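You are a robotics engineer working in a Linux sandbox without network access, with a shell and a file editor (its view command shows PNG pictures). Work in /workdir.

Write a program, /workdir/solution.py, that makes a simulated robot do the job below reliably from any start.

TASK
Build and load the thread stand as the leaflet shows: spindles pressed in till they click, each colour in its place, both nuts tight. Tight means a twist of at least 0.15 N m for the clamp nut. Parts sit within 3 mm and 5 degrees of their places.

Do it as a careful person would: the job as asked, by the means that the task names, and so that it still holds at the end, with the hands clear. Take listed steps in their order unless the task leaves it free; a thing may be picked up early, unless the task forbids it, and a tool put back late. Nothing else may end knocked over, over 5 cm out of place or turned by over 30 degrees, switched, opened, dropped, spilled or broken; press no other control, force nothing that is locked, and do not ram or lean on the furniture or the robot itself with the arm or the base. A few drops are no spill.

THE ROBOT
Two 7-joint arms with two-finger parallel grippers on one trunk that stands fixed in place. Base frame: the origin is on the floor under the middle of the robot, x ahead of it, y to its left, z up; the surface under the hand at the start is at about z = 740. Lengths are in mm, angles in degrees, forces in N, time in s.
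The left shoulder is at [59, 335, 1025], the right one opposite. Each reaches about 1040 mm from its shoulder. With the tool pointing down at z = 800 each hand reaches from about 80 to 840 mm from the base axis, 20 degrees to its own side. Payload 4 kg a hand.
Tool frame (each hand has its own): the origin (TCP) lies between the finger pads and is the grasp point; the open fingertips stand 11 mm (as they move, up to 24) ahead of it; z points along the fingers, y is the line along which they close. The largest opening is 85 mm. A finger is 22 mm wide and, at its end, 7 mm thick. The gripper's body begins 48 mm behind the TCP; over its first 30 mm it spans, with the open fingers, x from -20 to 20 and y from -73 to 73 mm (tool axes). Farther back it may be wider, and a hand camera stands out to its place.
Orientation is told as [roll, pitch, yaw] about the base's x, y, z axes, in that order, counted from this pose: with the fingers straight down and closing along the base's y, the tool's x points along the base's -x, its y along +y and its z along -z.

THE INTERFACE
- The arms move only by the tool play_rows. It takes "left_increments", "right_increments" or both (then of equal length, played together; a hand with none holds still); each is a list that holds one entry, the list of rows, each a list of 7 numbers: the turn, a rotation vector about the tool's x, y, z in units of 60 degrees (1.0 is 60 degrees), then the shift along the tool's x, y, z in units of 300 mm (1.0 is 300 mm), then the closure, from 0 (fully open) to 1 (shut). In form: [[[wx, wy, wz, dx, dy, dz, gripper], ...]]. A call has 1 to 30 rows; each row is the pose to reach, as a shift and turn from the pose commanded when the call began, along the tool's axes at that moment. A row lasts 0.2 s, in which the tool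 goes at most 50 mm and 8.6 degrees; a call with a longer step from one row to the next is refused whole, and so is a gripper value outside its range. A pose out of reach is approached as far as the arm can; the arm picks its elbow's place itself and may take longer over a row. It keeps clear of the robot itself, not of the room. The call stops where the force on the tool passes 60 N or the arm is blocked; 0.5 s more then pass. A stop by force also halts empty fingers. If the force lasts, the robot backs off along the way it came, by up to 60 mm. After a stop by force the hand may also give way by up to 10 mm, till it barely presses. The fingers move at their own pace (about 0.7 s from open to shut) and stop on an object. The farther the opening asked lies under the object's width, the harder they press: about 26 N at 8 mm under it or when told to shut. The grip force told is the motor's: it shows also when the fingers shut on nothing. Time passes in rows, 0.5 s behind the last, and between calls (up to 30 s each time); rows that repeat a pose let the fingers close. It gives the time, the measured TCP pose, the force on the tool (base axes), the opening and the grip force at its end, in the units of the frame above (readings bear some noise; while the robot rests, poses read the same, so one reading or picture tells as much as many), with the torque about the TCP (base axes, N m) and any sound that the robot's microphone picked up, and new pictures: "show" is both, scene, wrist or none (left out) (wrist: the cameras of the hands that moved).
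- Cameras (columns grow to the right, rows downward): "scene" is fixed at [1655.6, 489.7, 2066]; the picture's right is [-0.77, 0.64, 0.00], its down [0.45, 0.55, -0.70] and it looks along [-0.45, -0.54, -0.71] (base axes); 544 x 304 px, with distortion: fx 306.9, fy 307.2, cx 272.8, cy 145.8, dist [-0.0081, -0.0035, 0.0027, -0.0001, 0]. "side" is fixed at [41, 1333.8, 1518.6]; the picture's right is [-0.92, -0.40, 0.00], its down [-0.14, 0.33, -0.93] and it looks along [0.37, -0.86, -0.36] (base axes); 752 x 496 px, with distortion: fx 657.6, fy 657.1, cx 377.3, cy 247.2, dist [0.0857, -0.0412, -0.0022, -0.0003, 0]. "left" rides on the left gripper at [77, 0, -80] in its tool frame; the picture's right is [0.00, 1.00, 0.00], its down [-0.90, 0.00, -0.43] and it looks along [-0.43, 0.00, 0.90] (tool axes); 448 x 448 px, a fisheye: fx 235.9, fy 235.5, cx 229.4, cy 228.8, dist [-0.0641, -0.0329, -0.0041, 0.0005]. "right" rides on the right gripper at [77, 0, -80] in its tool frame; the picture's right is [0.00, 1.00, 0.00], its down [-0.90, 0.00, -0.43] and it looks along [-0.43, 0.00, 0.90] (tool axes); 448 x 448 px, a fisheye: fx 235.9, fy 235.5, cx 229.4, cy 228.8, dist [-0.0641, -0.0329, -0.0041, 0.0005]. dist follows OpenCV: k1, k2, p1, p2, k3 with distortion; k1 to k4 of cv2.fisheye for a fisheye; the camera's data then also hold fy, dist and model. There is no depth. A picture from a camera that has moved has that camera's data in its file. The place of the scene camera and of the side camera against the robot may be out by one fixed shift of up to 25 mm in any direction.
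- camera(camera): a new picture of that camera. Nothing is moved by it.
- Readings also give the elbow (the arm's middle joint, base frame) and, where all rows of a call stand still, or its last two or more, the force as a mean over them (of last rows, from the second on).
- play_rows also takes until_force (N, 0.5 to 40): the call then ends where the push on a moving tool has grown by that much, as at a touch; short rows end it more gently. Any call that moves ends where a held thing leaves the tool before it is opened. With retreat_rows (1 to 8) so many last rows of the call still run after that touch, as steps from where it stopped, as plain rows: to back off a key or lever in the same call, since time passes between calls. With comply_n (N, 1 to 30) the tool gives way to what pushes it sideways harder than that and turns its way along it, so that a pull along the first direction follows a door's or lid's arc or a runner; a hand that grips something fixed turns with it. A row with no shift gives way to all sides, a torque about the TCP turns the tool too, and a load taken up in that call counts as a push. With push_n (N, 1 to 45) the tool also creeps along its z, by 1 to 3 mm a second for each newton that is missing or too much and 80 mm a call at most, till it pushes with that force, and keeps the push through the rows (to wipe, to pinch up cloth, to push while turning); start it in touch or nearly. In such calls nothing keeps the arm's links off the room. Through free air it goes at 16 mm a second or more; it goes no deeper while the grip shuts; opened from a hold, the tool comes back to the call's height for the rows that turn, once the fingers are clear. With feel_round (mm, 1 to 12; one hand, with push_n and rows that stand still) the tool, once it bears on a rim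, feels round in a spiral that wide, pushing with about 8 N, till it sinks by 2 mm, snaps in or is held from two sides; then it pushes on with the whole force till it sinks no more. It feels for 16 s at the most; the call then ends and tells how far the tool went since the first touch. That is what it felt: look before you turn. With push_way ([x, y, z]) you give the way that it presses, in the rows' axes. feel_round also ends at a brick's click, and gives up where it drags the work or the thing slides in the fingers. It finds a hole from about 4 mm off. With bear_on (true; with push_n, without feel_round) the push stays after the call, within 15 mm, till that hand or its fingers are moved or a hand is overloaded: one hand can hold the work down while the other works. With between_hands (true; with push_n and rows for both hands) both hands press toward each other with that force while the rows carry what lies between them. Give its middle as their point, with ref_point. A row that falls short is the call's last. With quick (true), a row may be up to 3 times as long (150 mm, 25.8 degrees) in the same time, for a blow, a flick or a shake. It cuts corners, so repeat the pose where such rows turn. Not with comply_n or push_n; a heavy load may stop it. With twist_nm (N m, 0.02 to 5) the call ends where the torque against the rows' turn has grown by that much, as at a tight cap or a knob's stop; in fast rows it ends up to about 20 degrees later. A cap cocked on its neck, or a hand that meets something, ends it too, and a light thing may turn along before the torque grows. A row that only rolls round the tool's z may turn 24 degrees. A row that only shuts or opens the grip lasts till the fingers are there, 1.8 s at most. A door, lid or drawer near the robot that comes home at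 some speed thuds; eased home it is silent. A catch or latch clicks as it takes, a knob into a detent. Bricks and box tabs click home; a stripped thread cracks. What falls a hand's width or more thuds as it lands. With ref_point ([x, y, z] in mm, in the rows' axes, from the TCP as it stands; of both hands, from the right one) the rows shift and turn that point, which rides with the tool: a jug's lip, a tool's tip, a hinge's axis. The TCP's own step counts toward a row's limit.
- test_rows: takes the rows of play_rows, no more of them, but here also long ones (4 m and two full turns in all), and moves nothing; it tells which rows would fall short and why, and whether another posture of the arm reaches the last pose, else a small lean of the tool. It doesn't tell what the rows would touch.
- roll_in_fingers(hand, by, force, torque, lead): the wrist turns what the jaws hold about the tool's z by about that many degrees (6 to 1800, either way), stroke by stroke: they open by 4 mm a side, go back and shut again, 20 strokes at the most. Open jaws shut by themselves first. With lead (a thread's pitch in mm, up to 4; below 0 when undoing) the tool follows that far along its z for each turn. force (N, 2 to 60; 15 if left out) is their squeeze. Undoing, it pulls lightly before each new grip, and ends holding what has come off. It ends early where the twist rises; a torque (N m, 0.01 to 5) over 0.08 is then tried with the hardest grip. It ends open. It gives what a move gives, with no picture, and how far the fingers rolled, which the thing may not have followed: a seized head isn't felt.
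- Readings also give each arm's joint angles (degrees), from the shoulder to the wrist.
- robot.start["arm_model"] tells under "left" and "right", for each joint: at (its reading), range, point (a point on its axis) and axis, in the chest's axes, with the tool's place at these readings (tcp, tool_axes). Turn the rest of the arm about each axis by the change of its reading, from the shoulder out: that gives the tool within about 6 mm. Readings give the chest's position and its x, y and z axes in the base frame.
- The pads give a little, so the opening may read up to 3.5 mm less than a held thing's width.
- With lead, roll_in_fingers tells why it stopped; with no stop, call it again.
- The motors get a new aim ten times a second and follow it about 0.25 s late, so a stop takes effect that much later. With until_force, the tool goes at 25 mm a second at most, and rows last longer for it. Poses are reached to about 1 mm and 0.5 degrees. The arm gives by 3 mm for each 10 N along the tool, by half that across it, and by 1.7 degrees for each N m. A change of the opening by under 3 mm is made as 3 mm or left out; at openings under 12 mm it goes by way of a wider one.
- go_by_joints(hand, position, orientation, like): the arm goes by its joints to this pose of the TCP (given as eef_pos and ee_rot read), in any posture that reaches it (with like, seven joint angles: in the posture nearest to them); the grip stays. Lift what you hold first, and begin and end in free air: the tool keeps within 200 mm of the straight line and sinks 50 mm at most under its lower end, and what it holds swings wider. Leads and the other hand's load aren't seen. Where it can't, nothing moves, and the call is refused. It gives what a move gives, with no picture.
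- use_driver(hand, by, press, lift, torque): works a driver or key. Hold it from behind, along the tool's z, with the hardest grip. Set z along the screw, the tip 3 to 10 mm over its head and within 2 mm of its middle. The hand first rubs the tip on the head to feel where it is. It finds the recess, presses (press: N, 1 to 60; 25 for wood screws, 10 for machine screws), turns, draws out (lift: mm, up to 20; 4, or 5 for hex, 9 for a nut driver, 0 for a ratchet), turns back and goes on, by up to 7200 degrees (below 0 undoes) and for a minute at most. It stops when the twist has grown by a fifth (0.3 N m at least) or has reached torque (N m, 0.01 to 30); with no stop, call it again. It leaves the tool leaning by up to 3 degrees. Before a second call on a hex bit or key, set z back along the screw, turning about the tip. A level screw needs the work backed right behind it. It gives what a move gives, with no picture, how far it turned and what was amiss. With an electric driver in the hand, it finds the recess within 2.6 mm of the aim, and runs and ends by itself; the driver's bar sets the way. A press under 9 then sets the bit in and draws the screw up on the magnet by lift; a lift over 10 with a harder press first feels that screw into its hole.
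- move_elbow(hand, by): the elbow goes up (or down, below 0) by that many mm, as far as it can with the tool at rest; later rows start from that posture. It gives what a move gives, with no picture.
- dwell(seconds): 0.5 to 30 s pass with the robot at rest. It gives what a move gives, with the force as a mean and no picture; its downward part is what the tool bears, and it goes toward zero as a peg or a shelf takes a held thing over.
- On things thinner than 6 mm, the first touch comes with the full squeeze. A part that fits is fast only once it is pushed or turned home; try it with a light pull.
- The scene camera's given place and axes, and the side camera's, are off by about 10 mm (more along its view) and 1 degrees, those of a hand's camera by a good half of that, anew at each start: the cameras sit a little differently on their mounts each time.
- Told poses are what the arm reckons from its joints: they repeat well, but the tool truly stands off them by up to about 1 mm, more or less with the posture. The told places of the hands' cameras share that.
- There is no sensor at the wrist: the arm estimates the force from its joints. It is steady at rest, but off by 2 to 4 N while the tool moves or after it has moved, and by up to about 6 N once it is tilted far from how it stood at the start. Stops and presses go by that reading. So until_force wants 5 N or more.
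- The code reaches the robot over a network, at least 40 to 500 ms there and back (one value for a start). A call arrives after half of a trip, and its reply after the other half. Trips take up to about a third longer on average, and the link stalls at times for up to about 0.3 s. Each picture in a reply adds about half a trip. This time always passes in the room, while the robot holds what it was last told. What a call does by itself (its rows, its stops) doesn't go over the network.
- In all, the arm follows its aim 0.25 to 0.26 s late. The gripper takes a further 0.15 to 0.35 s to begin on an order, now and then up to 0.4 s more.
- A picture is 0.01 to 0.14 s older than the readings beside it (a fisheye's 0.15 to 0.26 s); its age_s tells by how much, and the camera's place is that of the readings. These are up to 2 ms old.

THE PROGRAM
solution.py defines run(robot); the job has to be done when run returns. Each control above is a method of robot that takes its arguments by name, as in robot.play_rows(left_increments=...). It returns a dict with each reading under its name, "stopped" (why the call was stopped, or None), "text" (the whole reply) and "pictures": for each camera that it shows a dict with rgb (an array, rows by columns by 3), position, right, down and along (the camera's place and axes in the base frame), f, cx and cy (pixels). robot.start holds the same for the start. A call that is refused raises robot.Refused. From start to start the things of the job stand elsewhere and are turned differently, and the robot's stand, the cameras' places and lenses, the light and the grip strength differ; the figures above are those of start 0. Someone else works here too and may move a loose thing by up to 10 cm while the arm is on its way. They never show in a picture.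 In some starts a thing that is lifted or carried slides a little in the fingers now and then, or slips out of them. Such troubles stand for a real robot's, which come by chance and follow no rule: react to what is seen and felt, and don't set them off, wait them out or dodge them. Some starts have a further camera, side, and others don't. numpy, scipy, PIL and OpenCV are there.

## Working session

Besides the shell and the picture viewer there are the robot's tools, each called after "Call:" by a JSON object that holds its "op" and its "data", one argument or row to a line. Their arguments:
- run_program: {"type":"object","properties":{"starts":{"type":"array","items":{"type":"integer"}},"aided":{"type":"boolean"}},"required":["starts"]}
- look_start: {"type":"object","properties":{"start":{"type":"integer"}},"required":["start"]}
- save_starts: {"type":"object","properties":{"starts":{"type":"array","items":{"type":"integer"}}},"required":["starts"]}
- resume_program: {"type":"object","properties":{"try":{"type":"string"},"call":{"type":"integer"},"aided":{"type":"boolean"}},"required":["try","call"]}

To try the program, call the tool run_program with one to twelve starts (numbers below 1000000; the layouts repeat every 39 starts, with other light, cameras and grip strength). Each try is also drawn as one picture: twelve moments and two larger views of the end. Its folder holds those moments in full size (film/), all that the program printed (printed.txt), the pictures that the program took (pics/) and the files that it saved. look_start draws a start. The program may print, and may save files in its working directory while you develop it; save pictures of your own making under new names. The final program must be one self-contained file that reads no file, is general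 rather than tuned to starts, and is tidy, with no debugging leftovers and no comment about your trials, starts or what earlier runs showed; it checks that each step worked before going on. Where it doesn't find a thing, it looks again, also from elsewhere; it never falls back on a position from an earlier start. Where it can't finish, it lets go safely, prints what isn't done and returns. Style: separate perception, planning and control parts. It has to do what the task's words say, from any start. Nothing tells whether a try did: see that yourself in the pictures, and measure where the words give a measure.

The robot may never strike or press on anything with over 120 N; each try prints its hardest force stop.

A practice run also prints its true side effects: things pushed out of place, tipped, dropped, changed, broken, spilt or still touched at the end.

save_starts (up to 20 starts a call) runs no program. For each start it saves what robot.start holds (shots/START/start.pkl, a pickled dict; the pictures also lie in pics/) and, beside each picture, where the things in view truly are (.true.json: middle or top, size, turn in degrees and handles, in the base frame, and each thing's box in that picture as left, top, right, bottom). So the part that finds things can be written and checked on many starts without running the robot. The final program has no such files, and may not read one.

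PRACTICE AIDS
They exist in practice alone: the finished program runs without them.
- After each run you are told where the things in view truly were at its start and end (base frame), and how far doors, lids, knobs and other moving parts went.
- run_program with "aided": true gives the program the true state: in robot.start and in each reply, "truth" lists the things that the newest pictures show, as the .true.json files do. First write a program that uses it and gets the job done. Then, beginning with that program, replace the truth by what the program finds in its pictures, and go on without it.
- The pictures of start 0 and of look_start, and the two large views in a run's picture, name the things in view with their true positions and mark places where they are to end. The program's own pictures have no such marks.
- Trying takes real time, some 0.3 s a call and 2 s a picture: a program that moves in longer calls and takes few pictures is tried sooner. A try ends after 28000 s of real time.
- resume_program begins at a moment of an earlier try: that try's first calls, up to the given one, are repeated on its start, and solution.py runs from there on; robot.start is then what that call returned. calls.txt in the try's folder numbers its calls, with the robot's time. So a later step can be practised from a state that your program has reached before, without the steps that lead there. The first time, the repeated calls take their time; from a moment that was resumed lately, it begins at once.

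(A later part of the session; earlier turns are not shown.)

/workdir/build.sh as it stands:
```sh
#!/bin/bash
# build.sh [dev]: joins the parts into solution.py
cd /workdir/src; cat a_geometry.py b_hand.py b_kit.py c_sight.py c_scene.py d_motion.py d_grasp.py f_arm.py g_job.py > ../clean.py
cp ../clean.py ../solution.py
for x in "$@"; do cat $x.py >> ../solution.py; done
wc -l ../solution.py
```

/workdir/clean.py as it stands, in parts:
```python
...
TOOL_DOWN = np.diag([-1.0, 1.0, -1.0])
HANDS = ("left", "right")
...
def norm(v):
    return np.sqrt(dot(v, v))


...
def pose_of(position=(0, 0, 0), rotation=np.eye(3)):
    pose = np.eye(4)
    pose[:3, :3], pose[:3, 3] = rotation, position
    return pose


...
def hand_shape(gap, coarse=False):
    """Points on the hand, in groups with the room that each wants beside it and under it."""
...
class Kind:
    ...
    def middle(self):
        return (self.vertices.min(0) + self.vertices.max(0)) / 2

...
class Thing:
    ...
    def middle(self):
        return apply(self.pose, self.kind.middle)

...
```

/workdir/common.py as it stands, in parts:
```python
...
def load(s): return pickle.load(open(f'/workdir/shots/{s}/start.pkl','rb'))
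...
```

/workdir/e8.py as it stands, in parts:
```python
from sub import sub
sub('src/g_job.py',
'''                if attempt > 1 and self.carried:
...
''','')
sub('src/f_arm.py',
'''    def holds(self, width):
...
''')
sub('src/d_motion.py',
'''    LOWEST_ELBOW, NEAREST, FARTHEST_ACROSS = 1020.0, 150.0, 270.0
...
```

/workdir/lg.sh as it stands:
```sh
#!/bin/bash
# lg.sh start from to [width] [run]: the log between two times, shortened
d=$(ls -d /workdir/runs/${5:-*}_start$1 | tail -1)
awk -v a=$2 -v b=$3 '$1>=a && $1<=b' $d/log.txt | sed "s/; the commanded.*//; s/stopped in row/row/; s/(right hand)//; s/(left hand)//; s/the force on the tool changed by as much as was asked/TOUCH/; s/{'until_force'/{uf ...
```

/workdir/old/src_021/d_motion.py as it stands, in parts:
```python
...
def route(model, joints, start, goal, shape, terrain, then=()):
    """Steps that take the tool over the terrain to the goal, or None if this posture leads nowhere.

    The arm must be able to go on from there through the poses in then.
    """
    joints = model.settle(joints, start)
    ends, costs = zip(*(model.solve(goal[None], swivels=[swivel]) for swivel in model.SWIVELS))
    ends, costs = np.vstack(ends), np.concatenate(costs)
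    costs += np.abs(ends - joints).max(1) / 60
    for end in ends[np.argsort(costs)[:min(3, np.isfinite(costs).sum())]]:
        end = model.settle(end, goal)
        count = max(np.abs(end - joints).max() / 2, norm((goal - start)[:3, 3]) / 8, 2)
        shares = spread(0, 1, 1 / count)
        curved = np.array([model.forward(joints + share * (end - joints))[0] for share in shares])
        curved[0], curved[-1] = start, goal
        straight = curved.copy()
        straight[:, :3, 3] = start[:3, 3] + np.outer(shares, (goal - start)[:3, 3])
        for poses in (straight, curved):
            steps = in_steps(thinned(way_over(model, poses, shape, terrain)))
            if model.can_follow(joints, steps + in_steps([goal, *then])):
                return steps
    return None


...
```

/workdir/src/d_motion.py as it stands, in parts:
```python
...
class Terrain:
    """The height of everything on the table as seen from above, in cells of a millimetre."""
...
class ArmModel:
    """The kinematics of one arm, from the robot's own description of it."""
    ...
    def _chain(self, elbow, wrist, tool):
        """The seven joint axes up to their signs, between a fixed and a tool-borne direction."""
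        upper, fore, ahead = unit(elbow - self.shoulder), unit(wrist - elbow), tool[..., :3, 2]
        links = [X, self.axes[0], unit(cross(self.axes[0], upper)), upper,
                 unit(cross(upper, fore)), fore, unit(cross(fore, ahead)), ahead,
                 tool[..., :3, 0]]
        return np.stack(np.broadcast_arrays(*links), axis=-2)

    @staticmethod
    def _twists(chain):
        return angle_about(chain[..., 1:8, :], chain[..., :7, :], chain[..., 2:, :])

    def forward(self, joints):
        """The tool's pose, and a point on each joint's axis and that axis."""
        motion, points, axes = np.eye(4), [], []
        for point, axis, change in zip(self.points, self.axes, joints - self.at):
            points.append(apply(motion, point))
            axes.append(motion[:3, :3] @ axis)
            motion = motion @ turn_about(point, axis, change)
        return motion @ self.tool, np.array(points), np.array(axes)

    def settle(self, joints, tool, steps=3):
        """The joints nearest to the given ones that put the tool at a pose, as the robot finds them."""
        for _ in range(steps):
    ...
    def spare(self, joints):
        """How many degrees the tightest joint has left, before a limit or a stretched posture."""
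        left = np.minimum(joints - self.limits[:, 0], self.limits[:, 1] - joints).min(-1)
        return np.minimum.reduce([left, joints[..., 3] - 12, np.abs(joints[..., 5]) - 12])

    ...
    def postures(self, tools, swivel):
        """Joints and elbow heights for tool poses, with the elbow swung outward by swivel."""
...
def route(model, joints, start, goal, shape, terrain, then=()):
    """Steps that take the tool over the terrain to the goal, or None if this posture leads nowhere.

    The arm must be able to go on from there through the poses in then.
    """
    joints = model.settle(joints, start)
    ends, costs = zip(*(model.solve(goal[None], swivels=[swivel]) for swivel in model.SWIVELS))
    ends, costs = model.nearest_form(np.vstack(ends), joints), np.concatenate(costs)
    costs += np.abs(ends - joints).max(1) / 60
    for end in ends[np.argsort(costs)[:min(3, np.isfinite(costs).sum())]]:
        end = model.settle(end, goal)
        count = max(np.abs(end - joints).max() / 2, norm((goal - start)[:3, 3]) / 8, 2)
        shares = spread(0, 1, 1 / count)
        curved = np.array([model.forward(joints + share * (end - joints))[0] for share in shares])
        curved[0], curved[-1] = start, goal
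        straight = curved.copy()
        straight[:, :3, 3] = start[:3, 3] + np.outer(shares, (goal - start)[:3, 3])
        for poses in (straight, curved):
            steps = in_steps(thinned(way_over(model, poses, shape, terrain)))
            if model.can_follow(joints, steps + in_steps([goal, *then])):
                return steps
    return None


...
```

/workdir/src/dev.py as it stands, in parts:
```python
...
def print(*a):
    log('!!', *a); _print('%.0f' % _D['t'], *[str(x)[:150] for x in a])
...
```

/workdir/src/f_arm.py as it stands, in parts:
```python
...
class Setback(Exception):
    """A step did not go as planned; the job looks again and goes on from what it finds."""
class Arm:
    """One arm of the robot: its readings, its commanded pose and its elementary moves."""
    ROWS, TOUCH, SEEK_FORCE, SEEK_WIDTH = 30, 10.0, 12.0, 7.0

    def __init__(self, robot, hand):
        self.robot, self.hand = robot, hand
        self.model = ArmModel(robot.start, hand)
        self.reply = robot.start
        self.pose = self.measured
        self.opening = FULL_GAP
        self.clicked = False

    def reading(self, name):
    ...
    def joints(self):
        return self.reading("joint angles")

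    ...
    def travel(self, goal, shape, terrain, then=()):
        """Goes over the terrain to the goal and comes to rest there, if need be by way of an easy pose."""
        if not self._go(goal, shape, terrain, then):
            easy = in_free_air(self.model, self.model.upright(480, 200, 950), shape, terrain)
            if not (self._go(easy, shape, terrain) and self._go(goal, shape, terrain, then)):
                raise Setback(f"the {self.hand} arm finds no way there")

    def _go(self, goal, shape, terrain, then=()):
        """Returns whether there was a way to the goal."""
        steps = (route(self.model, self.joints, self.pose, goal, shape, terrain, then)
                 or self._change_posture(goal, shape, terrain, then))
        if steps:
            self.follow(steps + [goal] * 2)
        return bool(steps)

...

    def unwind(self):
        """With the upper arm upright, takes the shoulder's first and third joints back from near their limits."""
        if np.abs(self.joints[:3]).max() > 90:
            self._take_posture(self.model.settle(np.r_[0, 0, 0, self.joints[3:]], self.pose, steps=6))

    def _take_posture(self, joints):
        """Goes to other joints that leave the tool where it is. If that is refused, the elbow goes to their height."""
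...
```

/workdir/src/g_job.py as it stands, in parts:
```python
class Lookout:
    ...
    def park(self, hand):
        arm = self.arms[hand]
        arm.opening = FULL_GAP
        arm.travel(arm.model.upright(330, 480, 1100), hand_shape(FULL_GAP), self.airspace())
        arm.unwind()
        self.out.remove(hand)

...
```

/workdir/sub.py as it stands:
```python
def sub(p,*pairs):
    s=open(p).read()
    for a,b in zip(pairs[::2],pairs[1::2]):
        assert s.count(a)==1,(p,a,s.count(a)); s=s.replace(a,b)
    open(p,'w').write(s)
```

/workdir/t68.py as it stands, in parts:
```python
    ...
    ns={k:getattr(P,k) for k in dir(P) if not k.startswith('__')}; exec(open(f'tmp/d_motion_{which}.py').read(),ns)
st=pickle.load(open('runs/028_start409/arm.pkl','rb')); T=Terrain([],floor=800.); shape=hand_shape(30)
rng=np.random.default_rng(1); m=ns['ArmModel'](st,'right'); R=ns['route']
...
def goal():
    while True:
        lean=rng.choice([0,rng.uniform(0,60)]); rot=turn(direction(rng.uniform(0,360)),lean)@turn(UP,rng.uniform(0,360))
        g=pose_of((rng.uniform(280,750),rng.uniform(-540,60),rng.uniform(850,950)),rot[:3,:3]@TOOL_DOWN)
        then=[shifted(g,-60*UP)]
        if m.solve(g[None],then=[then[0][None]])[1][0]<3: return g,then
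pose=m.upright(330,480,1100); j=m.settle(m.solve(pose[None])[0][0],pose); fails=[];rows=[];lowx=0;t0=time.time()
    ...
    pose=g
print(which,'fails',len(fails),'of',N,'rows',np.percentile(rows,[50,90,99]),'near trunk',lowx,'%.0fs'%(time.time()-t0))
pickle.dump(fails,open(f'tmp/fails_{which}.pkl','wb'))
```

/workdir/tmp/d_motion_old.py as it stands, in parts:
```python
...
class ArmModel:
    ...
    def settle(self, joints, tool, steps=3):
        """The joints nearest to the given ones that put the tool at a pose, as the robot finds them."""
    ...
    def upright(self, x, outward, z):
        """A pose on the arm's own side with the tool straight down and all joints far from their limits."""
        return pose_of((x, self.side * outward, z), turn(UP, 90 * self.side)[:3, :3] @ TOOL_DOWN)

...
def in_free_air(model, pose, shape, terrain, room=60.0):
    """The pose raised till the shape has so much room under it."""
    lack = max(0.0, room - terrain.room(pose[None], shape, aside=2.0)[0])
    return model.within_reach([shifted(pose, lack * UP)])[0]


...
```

```bash
cd /workdir && export OMP_NUM_THREADS=1 && python3 - <<'EOF'
from sub import sub
sub('src/f_arm.py','''    def unwind(self):
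        """With the upper arm upright, takes the shoulder's first and third joints back from near their limits."""
        if np.abs(self.joints[:3]).max() > 90:
            self._take_posture(self.model.settle(np.r_[0, 0, 0, self.joints[3:]], self.pose, steps=6))
''','''    def unwind(self):
        """Where the hand is parked and the upper arm can stand upright, turns the shoulder's joints to their middle."""
        for _ in range(2):
            if np.abs(self.joints[:3]).max() > 60:
                self._take_posture(self.model.settle(np.r_[0, 0, 0, self.joints[3:]], self.pose, steps=6))
''','''        """Goes over the terrain to the goal and comes to rest there, if need be by way of an easy pose."""
        if not self._go(goal, shape, terrain, then):
            easy = in_free_air(self.model, self.model.upright(480, 200, 950), shape, terrain)
            if not (self._go(easy, shape, terrain) and self._go(goal, shape, terrain, then)):
                raise Setback(f"the {self.hand} arm finds no way there")
''','''        """Goes over the terrain to the goal and comes to rest there, if need be by way of easy poses."""
        if self._go(goal, shape, terrain, then):
            return
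        for place in (self.AHEAD, self.PARKED):
            if self._go(in_free_air(self.model, self.model.upright(*place), shape, terrain), shape, terrain):
                if place is self.PARKED:
                    self.unwind()
                if self._go(goal, shape, terrain, then):
                    return
        raise Setback(f"the {self.hand} arm finds no way there")
''','''    ROWS, TOUCH, SEEK_FORCE, SEEK_WIDTH = 30, 10.0, 12.0, 7.0
''','''    ROWS, TOUCH, SEEK_FORCE, SEEK_WIDTH = 30, 10.0, 12.0, 7.0
    AHEAD, PARKED = (480, 200, 950), (330, 480, 1100)
''')
sub('src/g_job.py','arm.model.upright(330, 480, 1100)','arm.model.upright(*arm.PARKED)')
EOF
sed -i "s#st=pickle.load(open('runs/028_start409/arm.pkl','rb')); T#st=load(0); wound=0; T#; s#    pose=g#    pose=g; wound+=j[1]<0 and abs(j[0])>90#; s#'near trunk',lowx#'wound',wound,'near trunk',lowx#; s#rng.uniform(280,750)#rng.uniform(240,750)#" t68.py
(timeout 200 python3 t68.py old 900 &  timeout 200 python3 t68.py new 900; wait)
python3 - <<'EOF'
from P import *
import P
old={k:getattr(P,k) for k in dir(P) if not k.startswith('__')}; exec(open('tmp/d_motion_old.py').read(),old)
for s in (0,1,13,18):
    for c in (old['ArmModel'],ArmModel):
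        m=c(load(s),'right'); print(s,m.shoulder,m.upper.round(1),m.fore.round(1),m.hand.round(1),m.offsets.round(1))
EOF
```

```text
old fails 38 of 900 rows [19.   43.   60.39] wound 0 near trunk 0 59s
new fails 40 of 900 rows [19. 43. 60.] wound 4 near trunk 0 60s
0 [  56.93 -334.18 1024.8 ] 420.8 314.4 309.5 [-88.7 180.8   2.2  -0.8   0.5  -0.6  91. ]
0 [  60.14 -335.24 1024.8 ] 420.8 314.4 309.5 [-90.1 180.    1.2   0.   -0.7  -0.   91.4]
1 [  56.63 -333.88 1024.8 ] 420.9 314.5 309.5 [-88.8 180.9   2.2  -0.9   0.7  -0.7  90.9]
1 [  60.04 -335.1  1024.8 ] 420.8 314.5 309.5 [-90.  180.    1.2  -0.   -0.7   0.   91.4]
13 [  63.  -334.5 1024.8] 420.8 314.5 309.5 [-90.  180.2   1.2  -0.2  -0.3  -0.1  91.2]
13 [  60.01 -335.41 1024.8 ] 420.8 314.5 309.5 [-90.  180.    1.2  -0.   -0.7  -0.   91.4]
18 [  64.63 -327.17 1024.6 ] 420.9 314.4 309.5 [ 268.7 -180.9    0.1    0.8    0.8   -0.6   91. ]
18 [  60.07 -335.36 1024.6 ] 420.8 314.4 309.5 [-90.1 180.    1.2  -0.   -0.7   0.   91.4]
```

```bash
cd /workdir && export OMP_NUM_THREADS=1 && cp src/d_motion.py tmp/d_motion_near.py && python3 - <<'EOF'
from sub import sub
sub('src/d_motion.py','''    @staticmethod
    def nearest_form(postures, joints):
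        """The postures, each with those of the shoulder's equivalent angles that are nearest to the given joints."""
        changes = np.array([postures, postures * (1, -1, 1, 1, 1, 1, 1) + (180, 0, 180, 0, 0, 0, 0)]) - joints
        changes[..., :3] = (changes[..., :3] + 180) % 360 - 180
        return joints + changes[norm(changes).argmin(0), np.arange(len(postures))]

''','','''    ends, costs = model.nearest_form(np.vstack(ends), joints), np.concatenate(costs)
''','''    ends, costs = np.vstack(ends), np.concatenate(costs)
''')
EOF
cat > t71.py <<'EOF'
# from random start postures of all forms to the parking pose
from P import *
import P
near={k:getattr(P,k) for k in dir(P) if not k.startswith('__')}; exec(open('tmp/d_motion_near.py').read(),near)
rng=np.random.default_rng(0); T=Terrain([],floor=930.); S=load(0); res={}
for i in range(160):
    h=HANDS[i%2]; m=ArmModel(S,h); start=pose_of((rng.uniform(400,600),m.side*rng.uniform(120,330),rng.uniform(950,1120)),TOOL_DOWN); park=m.upright(330,480,1100)
    j=m.postures(start[None],rng.uniform(-25,35))[0][0]; j=m.settle(j,start)
    if m.spare(j)<3: continue
    flip=i%4>1
    if flip: j=m.settle((j*(1,-1,1,1,1,1,1)+(180,0,180,0,0,0,0)+180)%360-180,start)
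    if m.spare(j)<3: continue
    for name,ns in (('plain',vars(P)),('near',near)):
        s=ns['route'](ns['ArmModel'](S,h),j,start,park,hand_shape(85),T)
        res.setdefault((name,flip),[]).append(len(s) if s else -1)
        if not s: print(name,h,j.round())
for k,v in res.items(): print(k,len(v),'fails',v.count(-1),'max',max(v))
EOF
(timeout 200 python3 t71.py &  timeout 200 python3 t68.py new 900; wait)
```

```text
plain left [169. -23. 160.  94.   9.  64. 169.]
near left [169. -23. 160.  94.   9.  64. 169.]
plain left [-169.  -29.  165.   79.    8.   73.  154.]
near left [-169.  -29.  165.   79.    8.   73.  154.]
plain right [-171.  -37.  162.   67.   11.   77.  154.]
near right [-171.  -37.  162.   67.   11.   77.  154.]
plain right [-171.   -9.  169.   85.    2.   86.  160.]
near right [-171.   -9.  169.   85.    2.   86.  160.]
('plain', False) 59 fails 0 max 47
('near', False) 59 fails 0 max 46
('plain', True) 39 fails 4 max 47
('near', True) 39 fails 4 max 47
new fails 36 of 900 rows [19. 43. 60.] wound 0 near trunk 0 57s
```

```bash
cd /workdir && ./build.sh dev dev2
```

```text
2348 ../solution.py
```

Call:
{"op": "run_program", "data": {
  "starts": [409,10,1],
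  "aided": true
}}

```text
start 409: the program ran to its end; ended at 236 s after 90 calls; force stops 0; side effects: none; picture: runs/030_start409/film.png
truly, at the start (base frame, mm): red mini cone middle [426.0, 221.0, 786.0], turned 11.0 degrees; yellow mini cone middle [593.0, 138.0, 786.0], turned 81.0 degrees; blue mini cone middle [593.0, 286.0, 786.0], turned 37.0 degrees; green mini cone middle [480.0, 377.0, 759.0], turned 176.0 degrees; white mini cone middle [481.0, 82.0, 786.0], turned 12.0 degrees; purple mini cone middle [353.0, 380.0, 759.0], turned -3.0 degrees; square post middle [570.0, -345.0, 836.0], turned -90.0 degrees; square post middle [570.0, -425.0, 836.0], turned -90.0 degrees; thread guide bar middle [352.0, -115.0, 766.0], turned -90.0 degrees; spare bobbin middle [319.0, 210.0, 758.0], turned 115.0 degrees; cone spindle middle [363.0, -467.0, 764.0], turned -168.0 degrees; cone spindle middle [657.0, -454.0, 764.0], turned 59.0 degrees; cone spindle middle [654.0, -358.0, 764.0], turned 108.0 degrees; cone spindle middle [560.0, -525.0, 764.0], turned -81.0 degrees; cone spindle middle [629.0, -289.0, 764.0], turned 133.0 degrees; cone spindle middle [313.0, -361.0, 764.0], turned -125.0 degrees
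truly, at the end (base frame, mm): red mini cone middle [426.0, 221.0, 786.0], turned 11.0 degrees; yellow mini cone middle [593.0, 138.0, 786.0], turned 81.0 degrees; blue mini cone middle [593.0, 286.0, 786.0], turned 37.0 degrees; green mini cone middle [480.0, 377.0, 759.0], turned 176.0 degrees; white mini cone middle [481.0, 82.0, 786.0], turned 12.0 degrees; purple mini cone middle [353.0, 380.0, 759.0], turned -3.0 degrees; square post middle [570.0, -345.0, 836.0], turned -90.0 degrees; square post middle [570.0, -425.0, 836.0], turned -90.0 degrees; thread guide bar middle [352.0, -115.0, 766.0], turned -90.0 degrees; spare bobbin middle [319.0, 210.0, 758.0], turned 115.0 degrees; cone spindle middle [363.0, -467.0, 764.0], turned -168.0 degrees; cone spindle middle [657.0, -454.0, 764.0], turned 59.0 degrees; cone spindle middle [654.0, -358.0, 764.0], turned 108.0 degrees; cone spindle middle [545.0, -43.0, 789.0], turned 61.0 degrees; cone spindle middle [629.0, -289.0, 764.0], turned 133.0 degrees; cone spindle middle [313.0, -361.0, 764.0], turned -125.0 degrees

start 10: the program ran to its end; ended at 600 s after 238 calls; force stops 0; side effects: none; picture: runs/030_start10/film.png
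truly, at the start (base frame, mm): red mini cone middle [333.0, 433.0, 786.0], turned 53.0 degrees; yellow mini cone middle [498.0, 226.0, 786.0], turned -135.0 degrees; blue mini cone middle [551.0, 311.0, 786.0], turned -90.0 degrees; green mini cone middle [363.0, 248.0, 786.0], turned -23.0 degrees; white mini cone middle [486.0, 401.0, 786.0], turned 149.0 degrees; purple mini cone middle [342.0, 339.0, 786.0], turned 57.0 degrees; square post middle [570.0, -195.0, 836.0], turned -90.0 degrees; square post middle [570.0, -275.0, 836.0], turned -90.0 degrees; thread guide bar middle [352.0, 35.0, 766.0], turned -90.0 degrees; spare bobbin middle [475.0, 306.0, 758.0], turned -94.0 degrees; cone spindle middle [393.0, -142.0, 764.0], turned 2.0 degrees; cone spindle middle [518.0, -301.0, 764.0], turned -172.0 degrees; cone spindle middle [649.0, -198.0, 764.0], turned -41.0 degrees; cone spindle middle [634.0, -119.0, 764.0], turned 13.0 degrees; cone spindle middle [300.0, -288.0, 758.0], turned 78.0 degrees; cone spindle middle [390.0, -383.0, 764.0], turned -76.0 degrees
truly, at the end (base frame, mm): red mini cone middle [333.0, 433.0, 786.0], turned 53.0 degrees; yellow mini cone middle [498.0, 226.0, 786.0], turned -135.0 degrees; blue mini cone middle [551.0, 311.0, 786.0], turned -90.0 degrees; green mini cone middle [428.0, 252.0, 786.0], turned -25.0 degrees; white mini cone middle [486.0, 401.0, 786.0], turned 149.0 degrees; purple mini cone middle [342.0, 339.0, 786.0], turned 57.0 degrees; square post middle [570.0, -195.0, 836.0], turned -90.0 degrees; square post middle [570.0, -275.0, 836.0], turned -90.0 degrees; thread guide bar middle [352.0, 35.0, 766.0], turned -90.0 degrees; spare bobbin middle [475.0, 306.0, 758.0], turned -94.0 degrees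; cone spindle middle [393.0, -142.0, 764.0], turned 2.0 degrees; cone spindle middle [518.0, -301.0, 764.0], turned -172.0 degrees; cone spindle middle [649.0, -198.0, 764.0], turned -41.0 degrees; cone spindle middle [545.0, 107.0, 789.0], turned 179.0 degrees; cone spindle middle [300.0, -288.0, 758.0], turned 78.0 degrees; cone spindle middle [390.0, -383.0, 764.0], turned -76.0 degrees

start 1: the program ran to its end; ended at 269 s after 106 calls; force stops 0; side effects: none; picture: runs/030_start1/film.png
truly, at the start (base frame, mm): red mini cone middle [455.0, 433.0, 759.0], turned 167.0 degrees; yellow mini cone middle [386.0, 177.0, 786.0], turned -123.0 degrees; blue mini cone middle [539.0, 200.0, 786.0], turned 138.0 degrees; green mini cone middle [360.0, 295.0, 786.0], turned -130.0 degrees; white mini cone middle [622.0, 332.0, 786.0], turned 81.0 degrees; purple mini cone middle [490.0, 289.0, 786.0], turned 60.0 degrees; square post middle [620.0, -295.0, 836.0], turned -90.0 degrees; square post middle [620.0, -375.0, 836.0], turned -90.0 degrees; thread guide bar middle [402.0, -65.0, 766.0], turned -90.0 degrees; spare bobbin middle [622.0, 157.0, 758.0], turned 103.0 degrees; cone spindle middle [715.0, -182.0, 764.0], turned 125.0 degrees; cone spindle middle [364.0, -357.0, 764.0], turned 132.0 degrees; cone spindle middle [439.0, -408.0, 764.0], turned 29.0 degrees; cone spindle middle [679.0, -456.0, 764.0], turned -7.0 degrees; cone spindle middle [496.0, -458.0, 764.0], turned -39.0 degrees; cone spindle middle [605.0, -448.0, 764.0], turned 103.0 degrees
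truly, at the end (base frame, mm): red mini cone middle [455.0, 433.0, 759.0], turned 167.0 degrees; yellow mini cone middle [386.0, 177.0, 786.0], turned -123.0 degrees; blue mini cone middle [539.0, 200.0, 786.0], turned 138.0 degrees; green mini cone middle [360.0, 295.0, 786.0], turned -130.0 degrees; white mini cone middle [622.0, 332.0, 786.0], turned 81.0 degrees; purple mini cone middle [433.0, 262.0, 786.0], turned 76.0 degrees; square post middle [620.0, -295.0, 836.0], turned -90.0 degrees; square post middle [620.0, -375.0, 836.0], turned -90.0 degrees; thread guide bar middle [402.0, -65.0, 766.0], turned -90.0 degrees; spare bobbin middle [622.0, 157.0, 758.0], turned 103.0 degrees; cone spindle middle [715.0, -182.0, 764.0], turned 125.0 degrees; cone spindle middle [364.0, -357.0, 764.0], turned 132.0 degrees; cone spindle middle [439.0, -408.0, 764.0], turned 29.0 degrees; cone spindle middle [679.0, -456.0, 764.0], turned -7.0 degrees; cone spindle middle [595.0, 7.0, 789.0], turned 73.0 degrees; cone spindle middle [605.0, -448.0, 764.0], turned 103.0 degrees
```

```bash
cd /workdir; for s in 409 10 1; do echo == $s; ./lg.sh $s 0 30 150 030 | grep -v "GO True" | head -12; grep -E "REFUSED|go_b|GO False|!!|END|PLAN|height|snap|click" runs/030_start$s/log.txt | cut -c1-170; done
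```

```text
== 409
 0 GO [12,21,-26,78,9,83,142] -> [330,480,1100]
 4 l 16 [330,480,1099.6] [0,0,90] F [0,1,1] gap 85.1 E[55,334,1446] 
 4 GO [119,-33,82,90,33,94,144] -> [330,-480,1100]
 8.1 r 16 [329.2,-480.1,1099.7] [-0,-0,-90] F [-0,0,-1] gap 85.1 E[19,-438,1429] 
 12.5 > go_b r 0 [329.4,-479.8,1100] [0,-0,-90] F [0,-1,-0] gap 85.1 E[52,-335,1445] 
 12.5 joints [-8,-1,20,98,1,83,119]
 12.5 GO [-8,-1,20,98,1,83,119] -> [540,-74,1052]
 16.2 r 14 [539.3,-73.6,1052.1] [-0,0,-75] F [-1,-0,1] gap 85.1 E[276,-243,1375] 
 16.2 base [502.6,-103.2,769.8]
 16.2 GO [23,34,-9,59,5,88,74] -> [578,-358,982]
 20.2 r 12 [577.5,-357.2,981.6] [-0,0,-135] F [-1,0,-1] gap 85.1 E[279,-332,1384] 
 20.2 GO [1,31,7,76,-4,73,52] -> [558,-523,982]
  12.5     > go_b r 0  [329.4,-479.8,1100.0] [0.0,-0.0,-90.0] F [0.0,-1.0,-0.0] gap 85.1 E[52,-335,1445] 
 113.4     > go_b l 0  [330.0,480.2,1100.1] [-0.0,-0.0,90.0] F [-0.0,1.0,-0.0] gap 85.1 E[35,374,1443] 
 142.2     > go_b l 0  [329.4,479.8,1100.5] [-0.0,0.0,90.0] F [-0.0,0.0,-0.0] gap 85.1 E[53,332,1446] 
 159.3 PLAN spindle 1: spindle right direct cost 7.8 from [558.0,-525.0,764.0] tilt 106 tool 66 40 hold [-15.5,0.0,35.3] w 12.9 26.9 26.9 1.4s real 246
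 165.3     > go_b r 0  [371.2,-435.4,918.5] [19.0,0.0,30.0] F [-2.0,0.0,-2.0] gap 85.1 E[180,-469,1403] 
 186.0     > go_b r 0  [538.2,-528.0,861.9] [-1.0,66.0,-172.0] F [-3.0,-1.0,3.0] gap 12.9 E[134,-672,1258] 
 215.3 height 2.8
 215.3 height 2.8
 218.8     > play r 16 {'until_force': 25.0} [531.6,-34.6,806.6] [0.0,-41.0,-30.0] F [-2.0,0.0,1.0] gap 12.9 E[425,-203,1190] ['heard: snap', "stopped in row 13 (right ha
 236.3     > go_b r 0  [330.2,-480.1,1099.8] [0.0,0.0,-90.0] F [0.0,0.0,-1.0] gap 84.7 E[54,-333,1446] 
 236.3 END real 379
== 10
 0 GO [135,-46,80,91,45,96,128] -> [330,480,1100]
 4.5 l 18 [330.3,479.8,1099.8] [-0,-0,90] F [1,1,-2] gap 85.2 E[19,524,1396] 
 9.7 > go_b l 0 [330.1,480.1,1099.8] [-0,-0,90] F [-0,-1,3] gap 85.2 E[53,335,1446] 
 9.7 joints [-9,-1,20,98,0,83,119]
 9.7 GO [12,21,-27,77,10,84,142] -> [330,-480,1100]
 14.5 r 17 [330,-479.9,1099.9] [-0,0,-90] F [1,0,-0] gap 85.2 E[55,-334,1446] 
 14.5 GO [-26,-0,3,97,0,84,119] -> [558,-67,1052]
 18.4 r 14 [558.2,-66.3,1051.8] [0,-0,-60] F [0,0,0] gap 85.2 E[304,-253,1359] 
 18.4 base [497.8,35.9,770]
 18.4 GO [19,38,-21,54,12,90,85] -> [648,-239,982]
 22.2 r 8 [647.4,-238.4,981.3] [-0,0,-75] F [1,0,0] gap 85.2 
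 22.2 GO [2,44,-16,55,11,83,90] -> [628,-441,982]
   9.7     > go_b l 0  [330.1,480.1,1099.8] [-0.0,-0.0,90.0] F [-0.0,-1.0,3.0] gap 85.2 E[53,335,1446] 
 129.8     > go_b l 0  [329.7,480.2,1100.2] [0.0,0.0,90.0] F [-1.0,2.0,-2.0] gap 85.2 E[37,376,1443] 
 205.5     > go_b l 0  [329.9,479.6,1099.9] [-0.0,0.0,90.0] F [0.0,0.0,-0.0] gap 85.2 E[54,333,1446] 
 209.3     > go_b l 0  [329.4,479.9,1100.3] [-0.0,0.0,90.0] F [0.0,1.0,-0.0] gap 85.2 E[53,332,1446] 
 216.3     > go_b r 0  [330.1,-480.2,1099.8] [0.0,0.0,-90.0] F [-0.0,-1.0,-1.0] gap 85.2 E[36,-374,1443] 
 404.9     > go_b l 0  [330.0,479.9,1099.7] [0.0,-0.0,90.0] F [-1.0,1.0,-1.0] gap 85.2 E[54,333,1446] 
 408.7     > go_b l 0  [330.0,479.9,1099.7] [0.0,-0.0,90.0] F [-1.0,1.0,-1.0] gap 85.2 E[54,333,1446] 
 501.9 PLAN spindle 1: spindle right detour to [606.0,-34.0,764.0] tilt 39 cost 8.6 from [633.0,-119.0,764.0] tilt 106 tool 6 61 hold [16.3,0.0,18.6] w 12.9 26.9 26.9 2.3
 542.5 PLAN spindle 1: spindle right direct cost 0.9 from [612.0,-41.0,777.0] tilt 39 tool 9 30 hold [-5.7,0.0,37.3] w 12.9 26.9 26.9 1.0s real 868
 577.1 height 9.3
 580.6 height 0.8
 584.2     > play r 16 {'until_force': 25.0} [544.8,100.6,807.2] [-0.0,-30.0,90.0] F [1.0,-2.0,0.0] gap 12.8 E[357,-190,1288] ['heard: snap', "stopped in row 12 (right ha
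 599.3 END real 985
== 1
 0 GO [-15,25,-45,81,18,81,150] -> [330,480,1100]
 4.4 l 18 [330.3,480,1100] [-0,0,90] F [-1,-1,-1] gap 85.3 E[54,332,1446] 
 4.4 GO [-40,39,-83,91,39,84,134] -> [330,-480,1100]
 9 r 19 [330.2,-480,1099.7] [-0,0,-90] F [2,-0,0] gap 85.3 E[23,-423,1434] 
 14.7 > go_b r 0 [330.3,-479.7,1099.9] [-0,-0,-90] F [3,-1,-2] gap 85.3 E[55,-333,1446] 
 14.7 joints [-43,0,-14,97,0,84,119]
 14.7 GO [-43,0,-14,97,0,84,119] -> [558,-67,1052]
 18.4 r 14 [557.3,-66.3,1054.1] [0,0,-60] F [1,-3,-2] gap 85.3 E[319,-273,1352] 
 18.4 base [553.3,-70.6,769.8]
 18.4 GO [14,40,-33,54,20,91,81] -> [703,-345,982]
 22.2 r 11 [703.9,-345.2,982.8] [-0,-0,-75] F [2,-1,0] gap 85.3 E[393,-385,1276] 
 22.2 GO [-8,54,-26,36,21,93,98] -> [663,-545,982]
  14.7     > go_b r 0  [330.3,-479.7,1099.9] [-0.0,-0.0,-90.0] F [3.0,-1.0,-2.0] gap 85.3 E[55,-333,1446] 
 214.2 PLAN spindle 1: spindle right direct cost 6.5 from [495.0,-458.0,764.0] tilt 106 tool 46 60 hold [19.3,0.0,29.2] w 12.9 26.9 26.9 1.4s real 338
 252.6 height 1.2
 252.6 height 1.2
 256.2     > play r 16 {'until_force': 25.0} [577.1,14.1,795.5] [-0.0,61.0,159.0] F [3.0,-3.0,4.0] gap 12.9 E[100,65,1164] ['heard: snap', "stopped in row 14 (right hand)
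 268.7 END real 438
```

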